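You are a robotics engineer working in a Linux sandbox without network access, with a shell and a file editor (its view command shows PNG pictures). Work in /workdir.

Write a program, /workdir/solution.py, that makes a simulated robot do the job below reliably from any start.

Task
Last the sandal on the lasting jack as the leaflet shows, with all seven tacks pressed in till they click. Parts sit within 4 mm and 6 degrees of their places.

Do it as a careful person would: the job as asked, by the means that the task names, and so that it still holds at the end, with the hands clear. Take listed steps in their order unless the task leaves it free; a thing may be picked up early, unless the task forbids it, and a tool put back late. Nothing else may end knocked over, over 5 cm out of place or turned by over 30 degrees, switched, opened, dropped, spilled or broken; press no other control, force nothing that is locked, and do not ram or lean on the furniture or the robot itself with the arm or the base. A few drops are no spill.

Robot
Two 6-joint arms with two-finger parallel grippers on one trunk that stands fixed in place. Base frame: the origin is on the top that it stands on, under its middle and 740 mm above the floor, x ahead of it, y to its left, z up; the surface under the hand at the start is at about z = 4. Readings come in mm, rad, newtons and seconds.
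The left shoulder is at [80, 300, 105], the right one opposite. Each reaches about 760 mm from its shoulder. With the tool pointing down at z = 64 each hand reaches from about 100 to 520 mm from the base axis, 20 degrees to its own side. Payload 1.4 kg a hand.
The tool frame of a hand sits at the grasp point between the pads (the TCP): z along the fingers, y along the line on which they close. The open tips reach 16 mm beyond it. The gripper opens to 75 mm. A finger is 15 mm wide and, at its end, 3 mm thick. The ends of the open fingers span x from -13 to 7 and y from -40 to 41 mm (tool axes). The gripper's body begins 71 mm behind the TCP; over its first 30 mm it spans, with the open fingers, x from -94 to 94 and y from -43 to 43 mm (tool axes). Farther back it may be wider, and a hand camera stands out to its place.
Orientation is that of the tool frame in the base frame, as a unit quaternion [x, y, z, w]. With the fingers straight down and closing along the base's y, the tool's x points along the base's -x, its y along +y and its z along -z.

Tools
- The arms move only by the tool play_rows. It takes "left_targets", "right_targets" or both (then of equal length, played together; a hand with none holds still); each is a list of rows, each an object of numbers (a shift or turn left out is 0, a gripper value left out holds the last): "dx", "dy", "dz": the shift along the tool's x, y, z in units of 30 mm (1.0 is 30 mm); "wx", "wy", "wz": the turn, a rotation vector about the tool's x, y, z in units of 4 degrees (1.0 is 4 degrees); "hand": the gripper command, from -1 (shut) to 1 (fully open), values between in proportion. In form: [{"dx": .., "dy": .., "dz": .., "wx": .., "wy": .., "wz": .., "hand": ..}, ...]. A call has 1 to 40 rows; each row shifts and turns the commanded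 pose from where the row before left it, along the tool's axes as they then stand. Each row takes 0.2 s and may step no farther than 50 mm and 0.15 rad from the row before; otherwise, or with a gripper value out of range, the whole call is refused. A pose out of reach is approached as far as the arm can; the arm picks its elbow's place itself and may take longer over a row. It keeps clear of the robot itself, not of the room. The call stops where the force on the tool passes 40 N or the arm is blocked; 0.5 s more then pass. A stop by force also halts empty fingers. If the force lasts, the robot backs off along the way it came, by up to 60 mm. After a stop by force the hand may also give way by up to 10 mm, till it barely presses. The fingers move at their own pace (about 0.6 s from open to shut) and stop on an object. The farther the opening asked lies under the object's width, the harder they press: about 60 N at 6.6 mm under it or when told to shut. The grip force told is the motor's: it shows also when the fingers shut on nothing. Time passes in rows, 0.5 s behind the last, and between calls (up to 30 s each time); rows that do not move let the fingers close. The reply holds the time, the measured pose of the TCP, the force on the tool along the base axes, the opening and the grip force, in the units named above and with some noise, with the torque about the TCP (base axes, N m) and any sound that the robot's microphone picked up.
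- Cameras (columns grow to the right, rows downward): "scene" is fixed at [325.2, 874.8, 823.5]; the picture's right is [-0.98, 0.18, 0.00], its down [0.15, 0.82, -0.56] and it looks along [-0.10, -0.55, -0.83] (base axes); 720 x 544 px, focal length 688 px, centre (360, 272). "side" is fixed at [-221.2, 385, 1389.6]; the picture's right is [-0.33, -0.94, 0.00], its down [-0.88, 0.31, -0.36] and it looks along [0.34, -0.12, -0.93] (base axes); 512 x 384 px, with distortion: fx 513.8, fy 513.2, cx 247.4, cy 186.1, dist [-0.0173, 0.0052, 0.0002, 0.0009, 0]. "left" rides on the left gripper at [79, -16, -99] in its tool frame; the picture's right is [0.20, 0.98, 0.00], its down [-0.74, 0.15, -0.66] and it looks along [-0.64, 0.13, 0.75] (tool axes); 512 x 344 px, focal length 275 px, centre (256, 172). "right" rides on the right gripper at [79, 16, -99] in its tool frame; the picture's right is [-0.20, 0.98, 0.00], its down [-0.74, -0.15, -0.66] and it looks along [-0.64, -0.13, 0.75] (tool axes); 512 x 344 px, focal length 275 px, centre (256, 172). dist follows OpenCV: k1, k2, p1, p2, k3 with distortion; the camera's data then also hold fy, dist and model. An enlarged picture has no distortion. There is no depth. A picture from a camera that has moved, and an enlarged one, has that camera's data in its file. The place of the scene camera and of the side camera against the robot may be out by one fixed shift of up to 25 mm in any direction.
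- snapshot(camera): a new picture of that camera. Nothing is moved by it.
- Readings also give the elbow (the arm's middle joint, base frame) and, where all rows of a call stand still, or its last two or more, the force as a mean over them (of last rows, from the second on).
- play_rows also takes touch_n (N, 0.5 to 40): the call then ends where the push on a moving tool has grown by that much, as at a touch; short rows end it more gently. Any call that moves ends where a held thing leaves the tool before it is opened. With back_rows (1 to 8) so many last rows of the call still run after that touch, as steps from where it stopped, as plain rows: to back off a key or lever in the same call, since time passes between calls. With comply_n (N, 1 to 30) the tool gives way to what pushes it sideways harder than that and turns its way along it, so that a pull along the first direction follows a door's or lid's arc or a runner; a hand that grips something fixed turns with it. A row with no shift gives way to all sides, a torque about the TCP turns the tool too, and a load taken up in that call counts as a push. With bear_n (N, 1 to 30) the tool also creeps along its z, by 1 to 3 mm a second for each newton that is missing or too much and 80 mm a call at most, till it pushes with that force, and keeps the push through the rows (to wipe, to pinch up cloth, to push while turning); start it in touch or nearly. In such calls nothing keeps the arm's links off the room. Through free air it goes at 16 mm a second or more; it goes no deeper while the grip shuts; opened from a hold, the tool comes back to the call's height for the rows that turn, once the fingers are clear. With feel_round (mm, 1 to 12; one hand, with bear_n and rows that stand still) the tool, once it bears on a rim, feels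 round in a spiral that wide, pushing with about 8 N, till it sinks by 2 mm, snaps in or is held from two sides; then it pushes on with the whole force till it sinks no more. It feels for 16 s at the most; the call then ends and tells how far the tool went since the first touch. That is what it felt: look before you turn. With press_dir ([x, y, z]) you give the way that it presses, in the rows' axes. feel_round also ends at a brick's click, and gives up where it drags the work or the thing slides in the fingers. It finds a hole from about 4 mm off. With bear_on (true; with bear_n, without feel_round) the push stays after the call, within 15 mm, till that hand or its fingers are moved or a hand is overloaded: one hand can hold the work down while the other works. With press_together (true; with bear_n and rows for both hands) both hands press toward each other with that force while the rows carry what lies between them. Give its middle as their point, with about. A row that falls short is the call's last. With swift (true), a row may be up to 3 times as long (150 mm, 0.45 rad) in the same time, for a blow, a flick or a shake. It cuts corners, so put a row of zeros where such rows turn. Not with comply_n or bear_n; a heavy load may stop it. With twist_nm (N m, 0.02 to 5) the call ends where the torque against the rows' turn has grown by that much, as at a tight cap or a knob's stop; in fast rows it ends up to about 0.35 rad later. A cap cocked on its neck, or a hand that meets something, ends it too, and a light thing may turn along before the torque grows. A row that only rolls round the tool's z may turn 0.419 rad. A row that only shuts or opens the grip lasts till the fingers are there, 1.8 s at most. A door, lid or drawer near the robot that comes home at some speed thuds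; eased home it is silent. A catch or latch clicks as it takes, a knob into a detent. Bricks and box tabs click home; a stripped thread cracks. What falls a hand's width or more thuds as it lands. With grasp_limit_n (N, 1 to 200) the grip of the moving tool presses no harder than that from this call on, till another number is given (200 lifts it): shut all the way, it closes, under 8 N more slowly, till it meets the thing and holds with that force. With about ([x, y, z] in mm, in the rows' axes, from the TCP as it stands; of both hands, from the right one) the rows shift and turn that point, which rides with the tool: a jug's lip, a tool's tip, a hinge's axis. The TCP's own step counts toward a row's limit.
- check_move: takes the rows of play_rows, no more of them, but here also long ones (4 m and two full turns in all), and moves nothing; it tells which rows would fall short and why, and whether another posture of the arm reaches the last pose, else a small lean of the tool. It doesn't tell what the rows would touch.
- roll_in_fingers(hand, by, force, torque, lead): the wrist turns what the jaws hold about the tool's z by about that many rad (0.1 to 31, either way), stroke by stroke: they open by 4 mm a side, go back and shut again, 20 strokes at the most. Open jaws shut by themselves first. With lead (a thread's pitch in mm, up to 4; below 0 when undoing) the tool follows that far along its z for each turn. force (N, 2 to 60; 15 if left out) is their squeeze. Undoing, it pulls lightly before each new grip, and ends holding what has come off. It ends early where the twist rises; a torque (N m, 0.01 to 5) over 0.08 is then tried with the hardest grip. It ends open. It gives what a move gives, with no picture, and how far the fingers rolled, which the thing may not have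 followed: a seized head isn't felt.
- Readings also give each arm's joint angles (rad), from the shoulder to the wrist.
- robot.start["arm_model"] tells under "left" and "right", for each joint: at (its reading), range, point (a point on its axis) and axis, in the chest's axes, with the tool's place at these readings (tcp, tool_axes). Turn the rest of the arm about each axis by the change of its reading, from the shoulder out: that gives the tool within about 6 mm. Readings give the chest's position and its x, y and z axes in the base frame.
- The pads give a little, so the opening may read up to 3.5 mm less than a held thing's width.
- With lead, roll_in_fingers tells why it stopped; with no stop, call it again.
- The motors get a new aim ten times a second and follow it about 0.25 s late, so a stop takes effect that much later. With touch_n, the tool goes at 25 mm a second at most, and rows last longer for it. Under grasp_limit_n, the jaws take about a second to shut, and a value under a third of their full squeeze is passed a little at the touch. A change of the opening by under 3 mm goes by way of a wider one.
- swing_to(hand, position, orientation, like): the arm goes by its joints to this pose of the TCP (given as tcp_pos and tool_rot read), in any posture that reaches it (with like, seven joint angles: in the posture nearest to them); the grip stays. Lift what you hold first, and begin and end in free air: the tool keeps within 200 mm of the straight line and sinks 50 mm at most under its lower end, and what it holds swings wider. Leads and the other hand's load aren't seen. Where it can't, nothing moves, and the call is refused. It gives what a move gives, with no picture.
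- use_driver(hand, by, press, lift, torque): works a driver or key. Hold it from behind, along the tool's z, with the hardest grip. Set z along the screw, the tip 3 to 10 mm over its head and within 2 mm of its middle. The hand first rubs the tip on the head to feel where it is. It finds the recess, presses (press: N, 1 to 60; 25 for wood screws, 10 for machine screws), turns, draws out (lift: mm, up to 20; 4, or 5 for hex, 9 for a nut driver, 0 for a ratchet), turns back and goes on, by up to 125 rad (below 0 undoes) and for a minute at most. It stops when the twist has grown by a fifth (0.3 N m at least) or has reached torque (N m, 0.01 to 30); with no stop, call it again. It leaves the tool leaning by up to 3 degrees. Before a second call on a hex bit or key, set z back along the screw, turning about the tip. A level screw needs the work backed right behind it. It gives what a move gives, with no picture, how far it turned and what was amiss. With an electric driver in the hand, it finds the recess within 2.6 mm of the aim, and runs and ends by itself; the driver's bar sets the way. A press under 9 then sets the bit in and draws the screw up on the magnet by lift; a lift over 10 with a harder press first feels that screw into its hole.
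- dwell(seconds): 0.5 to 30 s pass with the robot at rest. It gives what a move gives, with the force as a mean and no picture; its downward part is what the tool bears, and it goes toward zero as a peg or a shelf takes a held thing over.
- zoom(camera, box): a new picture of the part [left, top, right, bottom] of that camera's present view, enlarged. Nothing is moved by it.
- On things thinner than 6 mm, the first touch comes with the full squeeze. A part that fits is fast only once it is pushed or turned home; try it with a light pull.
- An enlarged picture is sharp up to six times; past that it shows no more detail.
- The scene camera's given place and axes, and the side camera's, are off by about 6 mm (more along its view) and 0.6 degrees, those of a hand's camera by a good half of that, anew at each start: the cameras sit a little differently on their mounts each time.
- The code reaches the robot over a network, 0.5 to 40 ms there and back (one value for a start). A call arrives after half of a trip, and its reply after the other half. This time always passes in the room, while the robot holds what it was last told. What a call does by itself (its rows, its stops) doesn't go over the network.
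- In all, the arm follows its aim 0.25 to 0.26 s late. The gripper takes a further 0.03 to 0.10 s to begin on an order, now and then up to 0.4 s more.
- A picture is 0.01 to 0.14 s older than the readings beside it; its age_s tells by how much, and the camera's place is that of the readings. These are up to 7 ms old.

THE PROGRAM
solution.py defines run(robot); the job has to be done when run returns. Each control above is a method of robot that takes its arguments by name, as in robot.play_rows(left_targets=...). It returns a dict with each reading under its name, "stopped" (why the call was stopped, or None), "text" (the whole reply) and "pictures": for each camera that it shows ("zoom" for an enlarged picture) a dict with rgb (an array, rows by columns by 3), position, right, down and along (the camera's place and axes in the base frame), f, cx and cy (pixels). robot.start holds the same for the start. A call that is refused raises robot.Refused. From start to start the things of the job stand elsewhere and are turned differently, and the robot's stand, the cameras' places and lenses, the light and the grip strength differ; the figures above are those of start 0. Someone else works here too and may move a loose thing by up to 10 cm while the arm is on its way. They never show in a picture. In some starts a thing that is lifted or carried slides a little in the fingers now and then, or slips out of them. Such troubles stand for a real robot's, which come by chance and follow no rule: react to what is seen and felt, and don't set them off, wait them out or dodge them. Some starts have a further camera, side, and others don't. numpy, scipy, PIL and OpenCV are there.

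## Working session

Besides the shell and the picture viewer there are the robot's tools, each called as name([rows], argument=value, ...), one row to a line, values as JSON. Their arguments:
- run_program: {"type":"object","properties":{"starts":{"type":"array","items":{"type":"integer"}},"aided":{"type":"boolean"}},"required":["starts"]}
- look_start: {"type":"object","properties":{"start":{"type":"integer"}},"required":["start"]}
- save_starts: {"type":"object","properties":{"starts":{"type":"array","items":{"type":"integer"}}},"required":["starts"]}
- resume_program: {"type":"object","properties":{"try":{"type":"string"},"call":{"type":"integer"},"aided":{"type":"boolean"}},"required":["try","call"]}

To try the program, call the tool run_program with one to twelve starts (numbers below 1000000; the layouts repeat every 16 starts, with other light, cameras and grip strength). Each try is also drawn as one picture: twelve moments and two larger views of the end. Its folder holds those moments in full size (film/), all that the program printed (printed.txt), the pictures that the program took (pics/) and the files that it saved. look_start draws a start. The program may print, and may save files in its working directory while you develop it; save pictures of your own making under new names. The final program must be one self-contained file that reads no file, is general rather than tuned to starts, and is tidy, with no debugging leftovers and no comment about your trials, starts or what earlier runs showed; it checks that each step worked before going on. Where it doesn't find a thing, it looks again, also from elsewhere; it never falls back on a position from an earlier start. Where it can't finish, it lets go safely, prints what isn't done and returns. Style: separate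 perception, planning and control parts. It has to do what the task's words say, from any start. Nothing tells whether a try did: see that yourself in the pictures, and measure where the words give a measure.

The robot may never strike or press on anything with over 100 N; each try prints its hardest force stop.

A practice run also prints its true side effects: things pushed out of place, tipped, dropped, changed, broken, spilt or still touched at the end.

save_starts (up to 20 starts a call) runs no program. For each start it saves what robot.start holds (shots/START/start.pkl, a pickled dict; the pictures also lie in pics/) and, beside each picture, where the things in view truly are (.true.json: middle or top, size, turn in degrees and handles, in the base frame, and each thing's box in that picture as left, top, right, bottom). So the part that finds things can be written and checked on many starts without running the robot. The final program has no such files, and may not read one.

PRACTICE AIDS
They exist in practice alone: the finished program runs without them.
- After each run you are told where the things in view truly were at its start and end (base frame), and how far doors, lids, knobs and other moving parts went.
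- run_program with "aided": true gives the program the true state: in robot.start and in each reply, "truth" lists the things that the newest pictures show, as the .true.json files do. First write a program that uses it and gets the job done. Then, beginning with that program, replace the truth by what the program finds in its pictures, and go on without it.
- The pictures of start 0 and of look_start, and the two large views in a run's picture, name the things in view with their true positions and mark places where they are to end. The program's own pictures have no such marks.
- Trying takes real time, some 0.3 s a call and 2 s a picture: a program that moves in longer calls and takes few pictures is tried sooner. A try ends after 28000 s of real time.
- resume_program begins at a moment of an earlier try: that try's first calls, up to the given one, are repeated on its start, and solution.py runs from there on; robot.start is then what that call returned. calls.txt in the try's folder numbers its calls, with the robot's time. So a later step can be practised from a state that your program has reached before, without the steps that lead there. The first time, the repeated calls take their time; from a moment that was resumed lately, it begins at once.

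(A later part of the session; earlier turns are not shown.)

```bash
cd /workdir; cat src/d2_transfer.py
```

```text
# ======================================================================
# Planning: which hand takes a thing how, and where it changes its hold
# ======================================================================

class Thing:
    def __init__(self, part, T):
        self.part, self.pose, self.placed = part, T, False

    @property
    def middle(self):
        return self.part.middle(self.pose)

    @property
    def lowest(self):
        return apply(self.pose, self.part.corners)[:, 2].min()

    @property
    def cloud(self):
        return apply(self.pose, self.part.cloud)

    @property
    def light(self):
        """Whether a finger may brush it."""
        return not self.placed and self.part is not LAST


class Scene:
    """What is known of the bench."""

    def __init__(self, arms):
        self.arms, self.jack, self.things = arms, None, []
        self.trunk = robot_shape(arms)
        self.robot = [(self.trunk.surface(9), 5.0)]

    def thing(self, part):
        return next((t for t in self.things if t.part is part), None)

    def assembly(self):
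        """The last with all that is on it, as one shape in the last's frame."""
        last = self.thing(LAST)
        return joined([t.part.mesh.moved(inv(last.pose) @ t.pose) for t in self.things if t.placed])

    def move_assembly(self, T):
        change = T @ inv(self.thing(LAST).pose)
        for thing in self.things:
            if thing.placed:
                thing.pose = change @ thing.pose

    def missing(self, part):
        return (sum(map(len, HOLES.values())) if part is TACK else 1) - sum(t.part is part for t in self.things)

    def find(self, part, views, count, everywhere=False, rejected=()):
        """Fits for parts that are not yet known. Grey parts are told from grey furniture only when asked."""
        ignored = [(LEAFLET, self.jack)] + [(NEXT_TABLES, self.jack)] * (part is not LAST)
        if part in GREY_PARTS and not everywhere:
            ignored += [(JACK, self.jack), (self.trunk, pose())]
        return find_parts(part, views, self.jack, [(t.part, t.pose) for t in self.lying()], count, ignored, rejected)

    def blockers(self, thing):
        """The posed shapes that may hide some of a thing."""
        near = [t for t in self.lying([thing]) if np.linalg.norm(t.middle - thing.middle) < t.part.radius + thing.part.radius + 20]
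        return [(BENCH, self.jack)] + [(t.part.mesh, t.pose) for t in near]

    def footprints(self):
        furniture = [apply(self.jack, points) for points, _ in furniture_clouds()[:3]]
        return np.concatenate(furniture + [self.robot[0][0]] + [t.cloud for t in self.lying()])

    def lying(self, without=()):
        held = [arm.held for arm in self.arms]
        return [t for t in self.things if t not in without and t not in held]

    def hard_clouds(self, without=()):
        things = [(t.cloud, 0.4 if t.placed else 2.0) for t in self.lying(without) if not t.light]
        return self.robot + [(apply(self.jack, points), slack) for points, slack in furniture_clouds()] + things

    def soft_clouds(self, without=()):
        return [(t.cloud, 1.0) for t in self.lying(without) if t.light]

    def around(self, arm, without=()):
        """All that this arm must keep clear of on its way."""
        other = arm.partner
        clouds = arm_clouds(other, other.q, other.opening)
        if other.held and other.held not in without:
            clouds.append((other.held.cloud, 1.0))
        if self.jack is None:
            unknown = box([0, 1], [-700, 700], [0, 500]).moved(pose([490, 0, 0], rot(Y * 30 * DEG)))
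            return Obstacles(clouds + self.robot + [(unknown.surface(25), 10.0)], floor=100.0)
        return Obstacles(clouds + self.hard_clouds(without) + self.soft_clouds(without))


@functools.lru_cache(None)
def part_obstacles(part):
    return Obstacles([(part.cloud, 0.0)], floor=-1e4)


@functools.lru_cache(None)
def usable_grasps(part):
    """The grasps in which the closing fingers meet only what they are to hold, centred on it and with its true width."""
    grasps = []
    for grasp in part.grasps:
        x, y, z = apply(inv(grasp.pose), part.cloud).T
        rear, front, inner = (np.interp(-z, -FINGER_SECTIONS[:, 0], FINGER_SECTIONS[:, k]) for k in (1, 2, 3))
        between = (z < FINGERTIP) & (x > rear) & (x < front) & (np.abs(y) < grasp.width / 2 + 14)
        if between.any():
            low, high = (y + inner)[between].min(), (y - inner)[between].max()
            if high - low < min(grasp.width * 1.3 + 4, OPEN - 10):
                extra = min(abs(high - low - grasp.width) * 0.1, 0.6)
                grasps.append(grasp._replace(pose=grasp.pose @ pose(Y * (low + high) / 2), width=high - low, cost=grasp.cost + extra))
    return grasps


def rough_costs(arm, poses, grasps, floor=0.0):
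    """For each pose of a part and each grasp: a cost from the joints' ranges and the floor alone, or infinity."""
    tools = poses[..., None, :, :] @ np.array([g.pose for g in grasps])
    tips = tip_height(tools, np.array([g.width + 8 for g in grasps])) + [2.5 * g.touching for g in grasps]
    body = (tools[..., 2, :3] @ arm.balls[:, :3].T + tools[..., 2, 3:] - arm.balls[:, 3]).min(-1) - 3
    costs, free = np.full(tips.shape, np.inf), np.minimum(tips, body) > floor
    margin = arm.margin(arm.kin.inverse(tools[free]))
    costs[free] = np.where(margin > LEAST_MARGIN, 4 * np.maximum(0.3 - margin, 0), np.inf)
    return costs


Work = collections.namedtuple("Work", "arm grasp way direction opening cost")
Work.__doc__ = """How a hand works at a site.

The held part goes along the way (poses, from free air to where it rests); the empty hand comes in
along the direction, or leaves against it, with this opening.
"""
BACKINGS = np.array([0, 4, 9, 16, 28, 45.0])


class Site:
    """Where a part lies or is to go: the ways there, of which the least number of poses must be passed."""

    def __init__(self, part, ways, hard, soft=None, least=None, spares=(24, 12), grasps=None):
        self.part, self.ways, self.hard, self.soft, self.spares = part, ways, hard, soft, spares
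        self.least = least or len(ways[0])
        self.grasps = usable_grasps(part) if grasps is None else grasps
        self.known, self.rough = {}, {}

    def rough_costs(self, arm, grasps):
        ends = np.array([[way[0], way[self.least - 1]] for way in self.ways])
        return rough_costs(arm, ends, grasps, self.hard.floor).max(1)

    def bounds(self, arm):
        """For each of the grasps, the least that it can cost."""
        if arm not in self.rough:
            self.rough[arm] = self.rough_costs(arm, self.grasps)
        return self.rough[arm].min(0)

    def best(self, arm, k):
        if (arm, k) not in self.known:
            self.bounds(arm)
            self.known[arm, k] = self.work(arm, self.grasps[k], self.rough[arm][:, k])
        return self.known[arm, k]

    def all(self, arms):
        works = [self.best(arm, k) for arm in arms for k in np.flatnonzero(np.isfinite(self.bounds(arm)))]
        return sorted(filter(None, works), key=lambda work: work.cost + work.grasp.cost)

    def work(self, arm, grasp, rough=None):
        """The cheapest way to work here with one grasp, or None."""
        rough = self.rough_costs(arm, [grasp])[:, 0] if rough is None else rough
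        best = None
        for k in np.argsort(rough, kind="stable"):
            if rough[k] >= (best.cost - 0.3 if best else np.inf):
                break
            found = self.along(arm, grasp, self.ways[k], rough[k])
            best = found if found and (not best or found.cost < best.cost) else best
        return best

    def along(self, arm, grasp, way, cost):
        tools = shifted(way @ grasp.pose, -2.5 * grasp.touching * way[:, :3, :3] @ grasp.approach)
        q = arm.kin.inverse(tools)
        count = np.cumprod(arm.margin(q) > LEAST_MARGIN).sum()
        if count < self.least:
            return None
        count = np.cumprod(posture_room(arm, q[:count], grasp.width, self.hard) > 0).sum()
        for n in range(count, self.least - 1, -1):
            found = self.way_in(arm, grasp, way[n - 1], tools[n - 1])
            if found:
                short = 0.02 * np.linalg.norm(way[n - 1, :3, 3] - way[-1, :3, 3])
                return Work(arm, grasp, way[:n], found[1], found[2], cost + short + found[0])
        return None

    def way_in(self, arm, grasp, T, tool):
        """The cost, direction and opening with which the empty hand best gets to the tool pose."""
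        directions, best = [T[:3, :3] @ grasp.approach], None
        directions += [d for d in (tool[:3, 2], -Z) if np.dot(d, directions[0]) < 0.99 and np.dot(d, tool[:3, 2]) > 0.3]
        for (k, direction), spare in itertools.product(enumerate(directions), self.spares):
            opening = min(OPEN, grasp.width + spare)
            cost = 0.1 * k + 0.5 * (spare < self.spares[0])
            if best and best[0] <= cost:
                continue
            tools = shifted(tool, -BACKINGS[:, None] * direction)
            q = arm.kin.inverse(tools)
            if arm.margin(q).min() < LEAST_MARGIN:
                continue
            own = part_obstacles(self.part).hand_room(inv(T) @ tools, opening, arm.balls).min()
            room = posture_room(arm, q, opening, self.hard) if own > 0.8 else [-1]
            if min(room) < 0 or room[-1] < 5:
                continue
            cost += 0.3 * max(3.5 - own, 0) + 0.15 * max(3 - min(room), 0)
            if self.soft:
                brush = min(self.soft.hand_room(tools, opening, arm.balls).min(), self.soft.finger_room(tool, grasp.width))
                cost += 0.3 * max(2.5 - brush, 0) + 4 * (brush < -0.5) + max(-brush, 0) * 0.5
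            if not best or cost < best[0]:
                best = cost, direction, opening
        return best


def lifted(T, heights):
    return shifted(T, np.outer(heights, Z))


def pick_site(scene, thing, grasps=None):
    part, lowest = thing.part, thing.lowest
    floor = lowest if part.radius < 60 or lowest < 6 else 0.0
    hard, soft = ([(points[points[:, 2] > floor + 2.5], slack) for points, slack in clouds]
                  for clouds in (scene.hard_clouds([thing]), scene.soft_clouds([thing])))
    hard, soft = Obstacles(hard, floor - 0.01), Obstacles(soft, -1e4)
    ways = [lifted(thing.pose, (45, 25, 10, 0))]
    if not thing.placed and not (part is LAST and thing.pose[2, 2] > 0.98) and scrapes(part, lifted(thing.pose, np.arange(10, 55, 5)), hard):
        aside = [shifted(thing.pose, [70 * d + 40 * Z, 50 * d + 10 * Z, 20 * d + 6 * Z, 0 * Z]) for d in compass(12)]
        ways = [w for w in aside if not scrapes(part, [blend(a, b, s) for a, b in zip(w[:2], w[1:]) for s in (0, 0.3, 0.6, 1)], hard)] or ways
    return Site(part, [way @ turn for way in ways for turn in part.turns], hard, soft, grasps=grasps)


def scrapes(part, poses, obstacles, room=-1.5):
    return obstacles.ball_room(carried(np.array(poses), part.cloud[::4]), 0.0).min() < room


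def goal_site(scene, thing, place, grasps=None):
    """The ways onto the jack or the last for a thing whose place is given in the last's frame."""
    part = thing.part
    last = scene.jack @ LAST_ON_JACK if part is LAST else scene.thing(LAST).pose
    hard, least = Obstacles(scene.hard_clouds([thing])), None
    if part in (VAMP, BAND):
        stops, ways, least = np.array([250, 236, 222, 211, 204, 196, 185, 172, 160, 150, 140]), [], 4
        for lift in (2.5, 5.7):
            way = np.array([pose([x, 0, TAB_TOP + lift + np.interp(x, [210, 236], [0, 2.5])]) for x in stops])
            clear = part_obstacles(LAST).ball_room(carried(way, part.cloud[::3]), 0.0).min(1)
            ways.append(way[:np.cumprod((clear > 1.7) & (stops >= place[0, 3])).sum()])
    elif part is HEEL:
        ways = [shifted(place, [(-32, 0, 9), (-18, 0, 5), (-6, 0, 3), (0, 0, 0)])]
    else:
        ways = [lifted(place, {LAST: (58, 41, 20, 0), INSOLE_PART: (32, 14, 5.2), SHANK_PART: (28, 12, 0), TACK: (34, 16, 0)}[part])]
    spares = (22, 10) if part in (LAST, INSOLE_PART, HEEL) else (12, 7)
    return Site(part, [last @ way @ turn for way in ways for turn in part.turns], hard, None, least, spares, grasps)


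def plan_direct(arms, source, goal):
    """The cheapest grasp that works at both sites: (cost, the work at the source, the work at the goal), or None."""
    own = np.array([g.cost for g in source.grasps])
    bounds = np.array([source.bounds(arm) + goal.bounds(arm) + own + arm.parked * 0.2 for arm in arms])
    best = None
    for a, k in zip(*np.unravel_index(np.argsort(bounds, None), bounds.shape)):
        if bounds[a, k] >= (best[0] - 0.4 if best else np.inf):
            break
        take = source.best(arms[a], k)
        put = take and goal.best(arms[a], k)
        if put and (not best or take.cost + put.cost + own[k] < best[0]):
            best = take.cost + put.cost + own[k], take, put
    return best


def free_spots(scene, thing, count=7):
    """Places on the bench with room for the thing and for fingers around it, and a cost for each."""
    mounted = apply(scene.jack @ LAST_ON_JACK, LAST.sketch)
    points = np.concatenate([p for p, _ in scene.hard_clouds([thing]) + scene.soft_clouds([thing])] + [mounted])
    tree = cKDTree(points[points[:, 2] < 150][::2, :2], balanced_tree=False)
    grid = apply(scene.jack, [(x, y, 0) for x in range(-280, 340, 12) for y in range(-230, 250, 12)]) * [1, 1, 0]
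    room = tree.query(grid[:, :2])[0]
    spare = np.minimum(room, thing.part.radius + 55) - 0.8 * thing.part.radius
    edge = -np.abs(apply(inv(scene.jack), grid)[:, 0] - 20).clip(min=250) + 250
    score, spots = spare + edge - np.linalg.norm(grid - [260, 0, 0], axis=1) * 0.04 - 200 * (grid[:, 0] < 110), []
    while len(spots) < count and score.max() > -10:
        k = score.argmax()
        if spare[k] > 8:
            spots.append((grid[k], max(50 - spare[k], 0) * 0.03))
        score[np.linalg.norm(grid - grid[k], axis=1) < 70] = -np.inf
    return spots


def costs_of(works, poses):
    """For each pose of the part and each work's arm and grasp: a rough cost, with what the work itself costs."""
    costs = np.zeros((len(poses), len(works)))
    for arm in {work.arm for work in works}:
        own = [k for k, work in enumerate(works) if work.arm is arm]
        costs[:, own] = rough_costs(arm, poses, [works[k].grasp for k in own], -0.01)
    return costs + [work.cost + work.grasp.cost for work in works]


def plan_relay(scene, thing, holds, finals):
    """Where to lay the thing down for a new hold: (cost, the first hold, the work of laying it down), or None.

    With no final holds given, any free place will do.
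    """
    part, spots = thing.part, free_spots(scene, thing)
    rests = part.rests[:1] if part in (LAST, TACK) else part.rests[:3]
    choices = [(pose(spot, rot(Z * yaw * DEG)) @ rest, cost) for spot, cost in spots for rest in rests for yaw in range(0, 360, 20)]
    if not choices:
        return None
    poses, extra = np.array([c[0] for c in choices]), np.array([c[1] for c in choices])
    first, second = costs_of(holds, poses), costs_of(finals, poses) if finals else np.zeros((len(poses), 1))
    total = first.min(1) + second.min(1) + extra
    hard, soft = Obstacles(scene.hard_clouds([thing]), -0.01), Obstacles(scene.soft_clouds([thing]), -1e4)
    best = None

    def cheapest(site, works, costs):
        for k in np.argsort(costs)[:4]:
            found = np.isfinite(costs[k]) and site.work(works[k].arm, works[k].grasp)
            if found:
                return works[k].cost + works[k].grasp.cost + found.cost, works[k], found
        return None

    for n in np.argsort(total)[:70]:
        if total[n] >= (best[0] - 0.8 if best else np.inf):
            break
        if part.radius > 60 and any(scrapes(part, lifted(poses[n], [4]), near, 3.5) for near in (hard, soft)):
            continue
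        site = Site(part, [lifted(poses[n], (45, 25, 10, 0))], hard, soft)
        again = cheapest(site, finals, second[n]) if finals else (0,)
        down = again and cheapest(site, holds, first[n])
        if down and (not best or down[0] + again[0] + extra[n] < best[0]):
            best = down[0] + again[0] + extra[n], down[1], down[2]
    return best


def handover_site(scene, part, T, giver, q, grasp, fixed):
    clouds = arm_clouds(giver, q, grasp.width + 12)
    return Site(part, [T[None]], Obstacles(fixed + clouds), spares=(22, 12))


def plan_handover(scene, thing, holds, finals):
    """Where to hold the thing up for the other hand: (cost, the first hold, the thing's pose), or None."""
    part, rng = thing.part, np.random.default_rng(scene.arms[0].stand)
    turns = Rotation.random(1500, random_state=rng).as_matrix()
    middles = rng.uniform([250, -70, 210], [400, 70, 330], (len(turns), 3))
    poses = np.array([pose(middle - R @ part.centre, R) for middle, R in zip(middles, turns)])
    first, second = costs_of(holds, poses), costs_of(finals, poses)
    pairs = []
    for a, b in itertools.product(range(len(holds)), range(len(finals))):
        costs = first[:, a] + second[:, b]
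        if holds[a].arm is not finals[b].arm and np.isfinite(costs.min()):
            pairs.append((costs.min(), a, b, costs))

    @functools.lru_cache(None)
    def giving(a):
        return Obstacles(hand_clouds(holds[a].arm, holds[a].grasp.pose, holds[a].grasp.width + 12), -1e4)

    fixed = scene.hard_clouds([thing])
    around = Obstacles(fixed + scene.soft_clouds([thing]))
    for _, a, b, costs in sorted(pairs, key=lambda pair: pair[0])[:600]:
        hold, final = holds[a], finals[b]
        if giving(a).hand_room(final.grasp.pose[None], final.grasp.width + 12, final.arm.balls)[0] < 2:
            continue
        for n in np.argsort(costs)[:3]:
            tool = poses[n] @ hold.grasp.pose
            q = hold.arm.kin.inverse(np.array([tool, shifted(tool, -40 * tool[:3, 2])]))
            if not np.isfinite(costs[n]) or hold.arm.margin(q).min() < LEAST_MARGIN:
                continue
            if posture_room(hold.arm, q, hold.grasp.width, around, apply(inv(hold.grasp.pose), part.sketch)).min() < 15:
                continue
            if handover_site(scene, part, poses[n], hold.arm, q[0], hold.grasp, fixed).work(final.arm, final.grasp):
                return costs[n], hold, poses[n]
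    return None


def thinned(works, count=36):
    """The cheapest works, and an even choice of the others."""
    return works if len(works) <= count else works[:8] + works[8::math.ceil((len(works) - 8) / (count - 8))]


def plan_change_of_hold(scene, thing, holds, goal):
    """How to get from one of the holds to one that works at the goal: (cost, hold, work of laying down or pose to hold up)."""
    holds, finals = thinned(holds), thinned(goal.all(scene.arms))
    if not holds or not finals:
        return None
    relay = plan_relay(scene, thing, holds, finals)
    if relay and relay[0] < 7 or thing.part in (TACK, SHANK_PART):
        return relay
    handover = plan_handover(scene, thing, holds, finals)
    return handover if handover and (not relay or handover[0] + 3 < relay[0]) else relay


def plan_pick(scene, thing, goal):
    """How best to take up a thing that is to go to the goal, be it with a change of hold on the way."""
    source = pick_site(scene, thing)
    direct = plan_direct(scene.arms, source, goal)
    if direct and direct[0] < 5:
        return direct[1]
    holds = source.all(scene.arms)
    change = plan_change_of_hold(scene, thing, holds, goal)
    if direct and (not change or direct[0] < change[0] + 3):
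        return direct[1]
    return change[1] if change else next(iter(holds), None)


def sightlines(arm, middle, outward, distance, rng):
    """The postures in which the camera looks past the fingers at a place, from these directions and distances."""
    def frames(z, y):
        x = unit(np.cross(y, z))
        return np.stack([x, np.cross(z, x), z], -1)

    aim = unit(np.c_[rng.uniform([-0.3, -0.36], [0.3, -0.28], (len(outward), 2)), np.ones(len(outward))])
    cameras = shifted(np.eye(4), middle + outward * distance[:, None])
    cameras[:, :3, :3] = frames(-outward, rng.normal(size=outward.shape)) @ np.swapaxes(frames(aim, Y), 1, 2)
    return arm.kin.inverse(cameras @ inv(arm.calibration.mount()))


def plan_view(scene, arms, middle, radius, earlier=()):
    """An arm and a posture from which its camera sees a place well, and from another side than in earlier views."""
    rng, count, choices = np.random.default_rng(sum(arm.stand for arm in arms)), 1500, []
    sight = Obstacles([(points[np.linalg.norm(points - middle, axis=1) > radius + 6], 0) for points, _ in scene.hard_clouds()], -1e4)
    for arm in arms:
        outward = unit(rng.normal(size=(count, 3)) * [0.55, 0.55, 0] + Z)
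        distance = 170 + 1.4 * radius + rng.uniform(0, 150, count)
        q = sightlines(arm, middle, outward, distance, rng)
        cost = joint_span(q, arm.q) / 500 + distance / 200 + 3 * (1 - outward[:, 2]) + arm.parked * 0.7
        for view in earlier:
            cost += 4 * np.maximum(0.6 - np.linalg.norm(outward - unit(view.pose[:3, 3] - middle), axis=1), 0)
        good = np.flatnonzero(arm.margin(q) > 0.12)
        good = good[np.argsort(cost[good])[:120]]
        rays = middle + outward[good, None] * np.arange(10, 170, 7)[:, None]
        cost[good] += 3 * (sight.ball_room(rays, 0.0).min(1) < min(radius / 2 + 4, 15))
        choices += [(cost[k], arm, q[k]) for k in good]
    around = Obstacles(scene.hard_clouds() + scene.soft_clouds())
    for _, arm, q in sorted(choices, key=lambda choice: choice[0]):
        if posture_room(arm, q[None], OPEN, around)[0] > 14:
            return arm, q
    return None


def plan_watch(scene, arm, shapes, focus, eyes):
    """A posture in which an arm watches the other one's work, or None.

    Its camera is to see much of each posed shape near the focus, and across the lines of sight from the given eyes.
    """
    rng, count, worker, middle = np.random.default_rng(arm.stand), 5000, arm.partner, focus.mean(0)
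    outward = unit(np.c_[rng.normal(size=(count, 2)), 0.1 + np.abs(rng.normal(size=count))])
    distance = rng.uniform(230, 430, count)
    q = sightlines(arm, middle, outward, distance, rng)
    cost = joint_span(q, arm.q) / 900 + distance / 400 + sum(1.2 * (outward @ unit(eye - middle)) ** 2 for eye in eyes)
    good = np.flatnonzero(arm.margin(q) > 0.12)
    rays = middle + outward[good, None] * distance[good, None, None] * np.linspace(0.1, 1, 16)[:, None]
    apart = np.linalg.norm(rays[:, :, None] - link_balls(worker, worker.q)[0], axis=3) - LINK_RADII
    good = good[apart.min((1, 2), initial=AMPLE) > 15]
    busy = [(points, slack + 25) for points, slack in arm_clouds(worker, worker.q, worker.opening)]
    busy += [(apply(T, mesh.points), 25.0) for mesh, T in shapes]
    obstacles, chosen = Obstacles(scene.hard_clouds() + scene.soft_clouds() + busy), []
    for k in good[np.argsort(cost[good])]:
        if len(chosen) < 14 and (outward[chosen] @ outward[k] < 0.96).all() and posture_room(arm, q[k][None], OPEN, obstacles)[0] > 14:
            chosen.append(k)

    def merit(k):
        view, total = arm.viewpoint(q[k]), -cost[k]
        for mesh, T in shapes:
            outline = Outline(mesh, T, view, shapes + [(LEAFLET, scene.jack)], 1.5)
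            away = cKDTree(focus).query(apply(T, outline.points))[0]
            total += math.log(8 + (1.5 * outline.depth / view.f / (1 + (away / 25) ** 2)).sum())
        return total

    return q[max(chosen, key=merit)] if chosen else None
```

```bash
cd /workdir; cat src/b1_parts.py src/b2_grasps.py; cat devwrap.py; cat exp/m3.py exp/m2.py
```

```text
# ======================================================================
# What the parts, the bench and the hands look like
#
# The last's frame has its origin at the heel end of the sole, x toward the toe and z out of the sole.
# The parts that go on it share these axes; the bench is given in the jack's frame.
# ======================================================================

LAST_SECTIONS = np.array([      # x, depth, half widths at the shares of the depth in LAST_LEVELS
    [0.6, 53.0, 7.1, 6.8, 6.3, 5.3, 4.6, 4.2, 3.8], [9.2, 66.8, 18.3, 17.7, 16.4, 13.6, 11.6, 10.5, 9.8],
    [22, 73.8, 23.9, 23.4, 21.8, 17.6, 14.6, 12.6, 11.3], [46, 73.8, 25.5, 25.4, 23.9, 18.9, 15.1, 12.6, 11.4],
    [85, 73.8, 25.8, 25.7, 24.2, 19.5, 15.3, 12.6, 11.4], [101, 65.2, 27.2, 27.1, 25.4, 21.1, 16.5, 13.0, 11.4],
    [116, 53.0, 31.1, 31.0, 29.5, 24.9, 19.1, 14.3, 11.9], [131, 43.0, 35.4, 35.3, 34.2, 28.7, 22.0, 15.3, 12.3],
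    [146, 36.1, 37.6, 37.5, 36.5, 30.6, 22.9, 15.2, 11.7], [161, 31.1, 38.0, 37.9, 36.9, 30.8, 22.3, 15.0, 10.3],
    [181, 26.0, 36.6, 36.5, 35.1, 29.5, 20.7, 14.8, 7.4], [201, 21.5, 32.5, 32.4, 30.1, 25.7, 19.0, 14.4, 4.0],
    [213.4, 18.2, 27.6, 27.5, 25.3, 22.2, 17.8, 13.7, 1.8], [221, 14.2, 23.0, 22.9, 21.0, 19.0, 15.9, 12.2, 0.6],
    [225.8, 12.1, 17.2, 17.1, 15.7, 14.3, 12.3, 9.4, 0.2]])
LAST_LEVELS = np.array([0, 0.2, 0.45, 0.68, 0.85, 0.96, 1])
INSOLE_OUTLINE = [(0, 5.1), (3, 11.4), (10.8, 19.4), (21.4, 23.7), (46, 25.8), (86, 26.1), (101, 27.6), (116, 31.5),
                  (131, 35.9), (146, 38.0), (161, 38.3), (181, 36.9), (201, 32.9), (214.3, 27.4), (222, 22.2), (226, 16.3)]
HOLES = {"vamp strap": [(140, -27), (140, 27)], "toe band": [(185, -24), (185, 24)],
         "heel piece": [(34, -16), (34, 16), (210, 0)]}
PINS = (64, 108)
INSOLE, SHEET, SHANK = 2.4, 1.8, 1.5        # thicknesses
TAB_TOP = INSOLE + SHEET
TACK_PIN, TACK_HEAD = 14.0, 12.0
LAST_ON_JACK = pose([-50.3, 0, 134])
LAST_WEIGHT, LAST_BALANCE = 4.0, (97, 0, -25)       # N, and where it acts
LAST_ON_STAND = pose([-206.1, 145.3, 88])
MIRROR = np.diag([1.0, -1, 1, 1])


def hole_rims(places, z, radius, normal=Z):
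    return joined([drawn(circle(x, y, z + 0.05 * normal[2], radius, 12), normal) for x, y in places])


def last_shape():
    halves = [np.c_[np.full(7, row[0]), row[2:], -row[1] * LAST_LEVELS] for row in LAST_SECTIONS]
    body = loft([np.r_[half, half[::-1] * [1, -1, 1]] for half in halves])
    pins = [turned(x, 0, [(0, 1.65), (5.4, 1.65), (8.8, 0.5)], 8) for x in PINS]
    return joined([body, hole_rims(sum(HOLES.values(), []), 0, 1.6), hole_rims([(30.8, 0), (69.8, 0)], -73.8, 6.3, -Z)] + pins)


def insole_shape():
    holes = sum(HOLES.values(), []) + [(x, 0) for x in PINS]
    sheet = loft([[(x, w, 0), (x, -w, 0), (x, -w, -INSOLE), (x, w, -INSOLE)] for x, w in INSOLE_OUTLINE])
    return sheet + hole_rims(holes, 0, 2.1) + hole_rims(holes, -INSOLE, 2.1, -Z)


def shank_shape():
    holes = [(-22, 0), (22, 0)]
    return joined([box([-32, 32], [-8, 8], [-SHANK, 0]), box([-13.8, 13.8], [-1.6, 1.6], [0, 0.7]),
                   hole_rims(holes, 0, 2.55), hole_rims(holes, -SHANK, 2.55, -Z)])


def strap_rims(half_width, heel_side, toe_side):
    """The outer lines of a strap's two rims, from one tab's end round to the other's."""
    halves = [np.c_[np.full(len(side), x), side] for x, side in ((-half_width, heel_side), (half_width, toe_side))]
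    return np.array([np.r_[half, half[::-1] * [1, -1, 1]] for half in halves])


def strap_shape(rims, hole):
    inner = [np.c_[rim[:, 0], offset_line(rim[:, 1:], -SHEET)] for rim in rims]
    holes = [(0, -hole), (0, hole)]
    band = loft(np.stack([rims[0], rims[1], inner[1], inner[0]], 1))
    return band + hole_rims(holes, 0, 2.55) + hole_rims(holes, -SHEET, 2.55, -Z)


VAMP_RIMS = strap_rims(
    12, [(18, 0), (42.4, 0), (42.4, -12.8), (39.7, -26.9), (30.3, -41.8), (22.6, -48.3), (12.3, -53.9)],
    [(18, 0), (42.4, 0), (42.4, -10.4), (39.7, -21.8), (30.2, -33.6), (22.5, -38.6), (12.3, -42.9)])
BAND_RIMS = strap_rims(
    11, [(15.1, 0), (41.8, 0), (41.5, -10.4), (39.0, -19.0), (29.6, -28.9), (22.6, -32.9), (12.2, -36.3)],
    [(15.1, 0), (38.0, 0), (37.6, -9.8), (35.4, -17.0), (26.8, -25.4), (20.6, -28.3), (12.4, -31.0)])


def heel_shape():
    halves = ([(14, 29.3), (-12.6, 28.2), (-26.4, 22.2), (-34.7, 13.8), (-38, 5.6)],
              [(14, 7.7), (-9, 7.7), (-14.8, 5.7), (-17.7, 3.9), (-18.6, 1.6)])
    outer, inner = [np.r_[half, np.array(half)[::-1] * [1, -1]] for half in halves]
    wall = offset_line(outer, 2.0)
    corners = [(wall, -SHEET), (wall, -28.7), (outer, -28.7), (outer, 0), (inner, 0), (inner, -SHEET)]
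    holes = [(0, -16), (0, 16)]
    body = loft(np.stack([np.c_[line, np.full(len(line), z)] for line, z in corners], 1))
    return body + hole_rims(holes, 0, 2.45) + hole_rims(holes, -SHEET, 2.45, -Z)


def tack_shape():
    head = turned(0, 0, [(0, 5.95), (0.85, 6.05), (3, 5.6), (6, 5.4), (9, 5.5), (11.1, 6.05), (12, 5.4)])
    return head + turned(0, 0, [(-TACK_PIN, 0.15), (-9.7, 1.4), (0, 1.4)], 8)


def posts(x, y, z):
    """The two posts and the toe rest that carry the last, standing on the level z."""
    pair = [turned(x + dx, y, [(z, 4.6), (z + top - 2.6, 4.6), (z + top, 3)], 12) for dx, top in ((-19.5, 36), (19.5, 21.8))]
    return joined(pair + [box([x + 60.8, x + 71], [y - 10.7, y + 10.7], [z, z + 26.4])])


JACK = joined([box([-64.3, 64.3], [-49.8, 39.1], [0, 8.2]), box([-36.3, 72.2], [-13.6, 13.6], [52.4, 60.2]),
               turned(0, 0, [(8.2, 27), (16, 17.3), (52.4, 14.2)]), posts(0, 0, 60.2),
               drawn([(-45, -47.7, 8.5), (45.5, -47.7, 8.5), (45.5, -31.1, 8.5), (-45, -31.1, 8.5)])])
STAND = box([-204, -80], [115, 175], [0, 14]) + posts(-155.8, 145.3, 14)
RACKS = [([-196, -130], [-65, 65], [0, 18]),                                            # tack block
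         ([91, 99], [205, 234], [0, 14]), ([99, 145], [215, 224], [0, 14]), ([145, 153], [205, 234], [0, 14]),
         ([234, 270.5], [-34, 34], [0, 36]), ([300.5, 333], [-34, 34], [0, 28]),         # strap racks
         ([81, 90], [108, 168], [0, 14]), ([90, 270], [130, 146], [0, 14])]              # insole rack
BENCH = joined([JACK, STAND] + [box(*rack) for rack in RACKS])
NEIGHBOURS = [([380, 800], [-85, 460], [40, 70]), ([430, 800], [280, 300], [0, 300]),    # the next job's kit, the wall
              ([-700, 700], [470, 480], [0, 600])]
LEAFLET = box([-154, 267], [0, 200], [-20, 312]).moved(pose([0, 275, 0], rot(X * -30.8 * DEG)))
NEXT_TABLES = joined([box([-480, -333], [y, y + 150], [-1, 0]) for y in range(-330, 400, 150)] + [box([380, 460], [-85, 400], [0, 40])])
WORK_AREA = np.array([[-400, -290], [385, 330]])

FINGER_SECTIONS = np.array([    # z, the rear and front x, the inner y, the outer y at the rear and at the front
    [14.1, -1.9, 5.0, 0, 0.5, 0.5], [12.65, -5.6, 6.8, 0, 1.1, 2.3], [5.05, -12.2, 7.2, 0, 2.0, 3.4],
    [-2.0, -17.9, 7.3, 0, 3.6, 4.55], [-12.45, -25.9, 7.5, 0, 5.7, 6.15], [-22, -34.0, 7.7, 0.5, 9.3, 9.6],
    [-37, -46.8, 8.0, 1.3, 16.2, 15.5], [-47, -59.3, 8.0, 2.0, 20.6, 19.7], [-54, -84, 8.0, 2.5, 24.0, 23.7],
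    [-63, -86, 8.0, 2.5, 27.0, 27.0], [-76, -86, 8.0, 2.5, 28.0, 28.0]])
FINGER_CORNERS = np.array([(x, y, z) for z, rear, front, inner, _, outer in FINGER_SECTIONS
                           for x in (rear, front) for y in (inner, outer)])
FINGERTIP, OPEN = 14.1, 75.0


@functools.lru_cache(64)
def fingers(opening, swell=0.0):
    """Both fingers in the tool frame, if wanted a little larger than life."""
    one = loft([[(rear - swell, inner, z + swell), (front + swell, inner, z + swell),
                 (front + swell, at_front + swell, z + swell), (rear - swell, at_rear + swell, z + swell)]
                for z, rear, front, inner, at_rear, at_front in FINGER_SECTIONS]).moved(pose(Y * opening / 2))
    return one + one.moved(MIRROR)


@functools.lru_cache(64)
def hand_shape(opening, whole):
    """What of a hand hides things from its own camera, or all of it."""
    front = [fingers(opening, 0.6), box([-94, 12], [-50, 50], [-100, -60])]
    return joined(front + whole * [turned(-44, 0, [(-200, 38), (-100, 38)], 8), box([68, 102], [-32, 32], [-122, -88])])


# ======================================================================
# How each part can be held, how it can lie, and the way to its place
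# ======================================================================

Grasp = collections.namedtuple("Grasp", "pose width approach touching cost")
TILTS = (-45, -30, -15, 0, 15, 30, 45)


def grasps_across(centre, closing, approach, width, reach, tilts=TILTS, cost=0.0, touching=False):
    """Grasps about one line of closing: the fingertips pass the centre by the reach, along the approach.

    Touching grasps are those whose fingertips come down on what the part lies on.
    """
    closing = unit(closing)
    approach = unit(approach - closing * np.dot(approach, closing))
    grasps = []
    for tilt, side in itertools.product(tilts, (1, -1)):
        R = frame_zy(centre, rot(closing * tilt * DEG) @ approach, side * closing)[:3, :3]
        middle = R @ [0.5, 0, min(10, FINGERTIP - reach / 2)]
        ahead = ((FINGER_CORNERS[:16] * [1, 0, 1] @ R.T - middle) @ approach).max()
        origin = np.array(centre) - middle + approach * (reach - ahead)
        grasps.append(Grasp(pose(origin, R), width, approach, touching, cost + 0.4 * (tilt / 45) ** 2))
    return grasps


def last_grasps():
    grasps = []
    for x, cost in ((74, 0), (62, 0.2), (86, 0.4), (48, 0.8)):
        grasps += grasps_across((x, 0, 0), Y, -Z, 51.6, 26, (-60,) + TILTS + (60,), cost)
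    for (x, depth, cost), side in itertools.product(((136, 42, 2), (146, 38, 2.5), (160, 33, 3.5)), (-1, 1)):
        grasps += grasps_across((x, 0, -depth / 2), Z, side * Y, depth, 5, cost=cost)
    return grasps


def insole_grasps():
    grasps = grasps_across((86, 0, 0), Y, -Z, 52.2, INSOLE, cost=2.0, touching=True)
    for x, cost in ((86, 0), (74, 0.4), (56, 1.0)):
        grasps += grasps_across((x, 0, 0), Y, -Z, 52.2, 6, cost=cost)
    return grasps


def shank_grasps():
    return [g for x, cost in ((0, 0), (-12, 0.3), (12, 0.3), (-24, 1), (24, 1))
            for g in grasps_across((x, 0, 0), Y, -Z, 16, SHANK, (-40, -25, 0, 25, 40), cost, touching=True)]


def tab_grasps(rims, reach, touching=False):
    """Grasps from above, across one tab from rim to rim."""
    width, middle = rims[1, 0, 0] - rims[0, 0, 0], rims[0, 0, 1] + 8
    return [g for side in (-1, 1) for g in grasps_across((0, side * middle, 0), X, -Z, width, reach, touching=touching)]


def strap_grasps(rims):
    width, grasps = rims[1, 0, 0] - rims[0, 0, 0], tab_grasps(rims, 6)
    for k in range(len(rims[0]) - 1):
        ends = rims[:, k:k + 2].mean(1)
        inward = unit(np.cross(rims[:, k + 1].mean(0) - rims[:, k].mean(0), ends[1] - ends[0]))
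        inward *= np.sign(np.dot(inward, rims.mean((0, 1)) - ends[0]))
        tab = k in (0, len(rims[0]) - 2)
        if tab or k in (2, 4, 6, 8, 10):
            for near, far in (ends, ends[::-1]):
                grasps += grasps_across(near + inward * SHEET / 2, inward, far - near, SHEET, 11,
                                        (-55, -30, 0, 30, 55), 0.0 if tab or k == 6 else 0.4)
        if k in (2, 6, 10):
            grasps += grasps_across(ends.mean(0), X, inward, width, 8, (-30, 0, 30), 0.5)
    return grasps


def heel_grasps():
    sides = (((0, 0, 0), -Z, 15, 0), ((-9, 0, 0), -Z, 15, 0.2), ((-2, 0, -28.7), Z, 15, 0), ((0, 0, -12), X, 10, 0.5))
    return [g for centre, approach, reach, cost in sides for g in grasps_across(centre, Y, approach, 58, reach, cost=cost)]


def tack_grasps():
    from_side = grasps_across((0, 0, 7), Y, -X, 12, 5, (-50, -45, -38, -20, 0, 20, 38, 45, 50))
    return from_side + grasps_across((0, 0, 0), Y, Z, 12, 9.5, (-45, 0, 45), 0.5)


class Part:
    """A kind of part. Its rests are the poses in which it lies still with its middle over the origin."""

    def __init__(self, name, mesh, grasps, downs, turns=1):
        self.name, self.mesh, self.grasps = name, mesh, grasps
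        self.turns = [pose(rotation=rot(Z * 2 * math.pi * k / turns)) for k in range(turns)]
        self.centre = (mesh.points.min(0) + mesh.points.max(0)) / 2
        self.radius = np.linalg.norm(mesh.points - self.centre, axis=1).max()
        self.hull = ConvexHull(mesh.points)
        self.corners = mesh.points[self.hull.vertices]
        self.rests = [self.resting(down) for down in downs]

    def resting(self, down):
        faces = self.hull.equations[:, :3]
        down = faces[np.argmax(faces @ unit(down))]
        T = inv(frame_zy(self.centre, -down, Y if abs(down[1]) < 0.7 else Z))
        return shifted(T, -Z * apply(T, self.corners)[:, 2].min())

    def middle(self, T):
        return apply(T, self.centre)

    def cloud(self):
        return self.mesh.surface(np.clip(self.radius / 30, 1.6, 3.0))

    def tinted(self):
        """Some points of the surface that have the part's colour."""
        points = self.cloud[self.cloud[:, 2] > 0.5] if self.name == "tack" else self.cloud
        return points[np.random.default_rng(0).permutation(len(points))[:90]]

    def sketch(self):
        """Few points that stand for the part while it is carried."""
        return self.mesh.surface(np.clip(self.radius / 5, 5, 16))


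LAST = Part("last", last_shape(), last_grasps(), [(0.384, 0, -0.923), (-0.085, 0.969, -0.231), (-0.085, -0.969, -0.231), Z])
INSOLE_PART = Part("insole", insole_shape(), insole_grasps(), [-Z])
SHANK_PART = Part("shank", shank_shape(), shank_grasps(), [-Z], turns=2)
VAMP = Part("vamp strap", strap_shape(VAMP_RIMS, 27), strap_grasps(VAMP_RIMS), [(0.417, 0, -0.909), X, -X, Z])
BAND = Part("toe band", strap_shape(BAND_RIMS, 24), strap_grasps(BAND_RIMS), [(0.234, 0, -0.972), X, -X, Z])
HEEL = Part("heel piece", heel_shape(), heel_grasps(), [-Z, Z])
TACK = Part("tack", tack_shape(), tack_grasps(), [-X, Z], turns=16)
JACK_PART = Part("jack", JACK, [], [-Z])
PARTS = [LAST, INSOLE_PART, SHANK_PART, VAMP, BAND, HEEL, TACK]

PLACES = {LAST: pose(), INSOLE_PART: pose([0, 0, INSOLE]), SHANK_PART: pose([86, 0, INSOLE + SHANK]),
          VAMP: pose([140, 0, TAB_TOP]), BAND: pose([185, 0, TAB_TOP]), HEEL: pose([34, 0, TAB_TOP])}

# ---------------- development wrapper ----------------
import pickle, time, os, sys, json, traceback
np.set_printoptions(suppress=True, precision=2, linewidth=200)
_LOG = open('log.txt', 'w'); _T0 = time.time(); _STATE = dict(calls=0, sim=0.0, views=[], n=0)
def say(*a):
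    print('%4d %4.0fs cpu%3.0f|' % (_STATE['calls'], _STATE['sim'], time.process_time()), *a, file=_LOG, flush=True)
class _Proxy:
    def __init__(s, robot): s.r = robot; s.start = robot.start; s.Refused = robot.Refused
    def __getattr__(s, name):
        def call(**kw):
            _STATE['calls'] += 1
            r = getattr(s.r, name)(**kw); _STATE['sim'] = r.get('time', _STATE['sim']); _STATE['reply'] = r
            if r.get('truth'): _STATE['truth'] = r['truth']
            odd = [l for l in r['text'].split('\n') if not l.startswith(('time', 'left', 'right', 'chest'))] if name == 'play_rows' else []
            if odd: say('TEXT', odd)
            return r
        return call
def keep_view(arm, v):
    v.call = _STATE['calls']; v.truth = _STATE.get('truth')
    rec = dict(call=v.call, arm=arm.name, f=v.f, centre=v.centre, told=v.told, heading=v.heading, opening=v.hand.opening, stand=v.stand, beside=v.beside and (v.beside.name, v.beside.tool, v.beside.opening, (arm.partner.held.part.name, arm.partner.in_hand) if arm.partner.held else None), truth=v.truth,
               load=(arm.held.part.name, arm.in_hand) if arm.held else None, png=cv2.imencode('.jpg', v.rgb, [1, 97, cv2.IMWRITE_JPEG_SAMPLING_FACTOR, 0x111111])[1].tobytes())
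    with open('views.pkl', 'ab') as f: pickle.dump(rec, f)
def keep_servo(d):
    with open('servo.pkl', 'ab') as f: pickle.dump(dict(d, call=_STATE['calls']), f)
def draw(tag, v, items):
    im = (255 * (v.rgb / 255.) ** 0.8).astype(np.uint8); cols = [(255, 0, 255), (0, 255, 255), (255, 255, 0), (255, 128, 0)]
    for k, (m, T) in enumerate(items):
        for p in np.round(Outline(m, T, v, spacing=4).pixels).astype(int): im[p[1], p[0]] = cols[k % 4]
    os.makedirs('o', exist_ok=True); _STATE['n'] += 1
    cv2.imwrite('o/%04d_%s.jpg' % (v.call, tag.replace(' ', '_')), im[..., ::-1], [1, 92])
def dpose(A, B):
    D = inv(A) @ B
    return '%s %s' % (np.round(D[:3, 3], 1), np.round(rotvec(D) / DEG, 1))
def checkpoint(job, tag):
    S = dict(tag=tag, calls=_STATE['calls'], jack=job.scene.jack, model=job.robot.start['arm_model'], chest=job.robot.start['chest position'],
             things=[(t.part.name, {k: v for k, v in vars(t).items() if k != 'part'}) for t in job.scene.things],
             job={k: v for k, v in vars(job).items() if k not in ('robot', 'arms', 'scene', 'views')}, arms=[])
    for a in job.arms:
        d = {k: v for k, v in vars(a).items() if k not in ('robot', 'kin', 'calibration', 'held', 'lens', 'partner')}
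        d['grasp'] = a.grasp and tuple(a.grasp)
        d.update(hue=a.calibration.bench_hue, klevel=a.kin.level, values=a.calibration.values, told_mount=a.calibration.told_mount, held=job.scene.things.index(a.held) if a.held else None,
                 lens={k: v for k, v in a.lens.items() if k != 'rgb'})
        S['arms'].append(d)
    os.makedirs('ck', exist_ok=True); pickle.dump(S, open('ck/%04d.pkl' % _STATE['calls'], 'wb')); say('CHECKPOINT', tag)
def restore(robot, S):
    robot.start = dict(robot.start, arm_model=S['model'], pictures={a['name']: dict(a['lens'], rgb=np.zeros((344, 512, 3), np.uint8)) for a in S['arms']})
    robot.start['chest position'] = S['chest']
    for a in S['arms']:
        robot.start.update({a['name'] + '_tcp_pos': a['reading'][:3, 3], a['name'] + '_tool_rot': Rotation.from_matrix(a['reading'][:3, :3]).as_quat(), a['name'] + '_opening': a['opening'], a['name'] + '_ft_force': a['force']})
    job = Job(robot); job.scene.jack = S['jack']; vars(job).update(S['job'])
    for name, d in S['things']:
        t = Thing(next(p for p in PARTS if p.name == name), d['pose']); vars(t).update(d); job.scene.things.append(t)
    for a, d in zip(job.arms, S['arms']):
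        d = dict(d); a.calibration.bench_hue = d.pop('hue', None); a.kin.level = d.pop('klevel', np.eye(4)); a.calibration.values = d.pop('values'); a.calibration.told_mount = d.pop('told_mount'); h = d.pop('held'); d.pop('lens')
        d['grasp'] = d.get('grasp') and Grasp(*d['grasp'])
        vars(a).update(d); a.held = None if h is None else job.scene.things[h]
    _STATE['calls'] = S['calls']
    return job
def run(robot):
    robot = _Proxy(robot); _STATE['truth'] = _STATE['truth0'] = robot.start.get('truth')
    job = restore(robot, pickle.load(open(RESUME, 'rb'))) if RESUME else Job(robot)
    try:
        main(job)
    except BaseException:
        say(traceback.format_exc()); print(traceback.format_exc()[-600:])
    checkpoint(job, 'end'); say('real', time.time() - _T0)

def report(job):
    for t in job.scene.things: say('   THING', t.part.name, t.middle.round(), 'tilt', round(math.degrees(math.acos(np.clip(t.pose[2, 2], -1, 1)))), 'placed' * t.placed)
def main(job):
    L,R=job.arms
    L.move([shifted(L.pose,30*Z)],8)
    out=[]
    def joints(a): return np.array(_STATE['reply'][a.name+'_joint angles'])[[0,1,3,4,5,6]]
    tool=frame_zy([330,-200,170],[0.5,0.4,-0.75],[0.6,-0.8,0])
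    if R.margin(R.kin.inverse(tool))<0.1: tool=tool@pose(rotation=rot(Z*math.pi))
    job.reach(R,tool)
    for a,js in ((R,range(6)),(L,(1,2,3))):
        c=a.kin.inverse(a.command)
        for j in js:
            for d in [1]*13+[-1]*22+[1]*9:
                c[j]+=d*0.0018
                a.play([a.kin.forward(c)]); out.append((a.name,j,c.copy(),joints(a),a.q_read))
    pickle.dump(out,open('steps.pkl','wb'))
def main(job):
    job.survey(); job.find_missing(LAST); report(job); checkpoint(job,'found')
    job.mount_last(); report(job)
    print(job.examine(LAST,job.scene.thing(LAST).middle,[job.scene.thing(LAST).pose],[job.scene.thing(LAST)]).pose)
```

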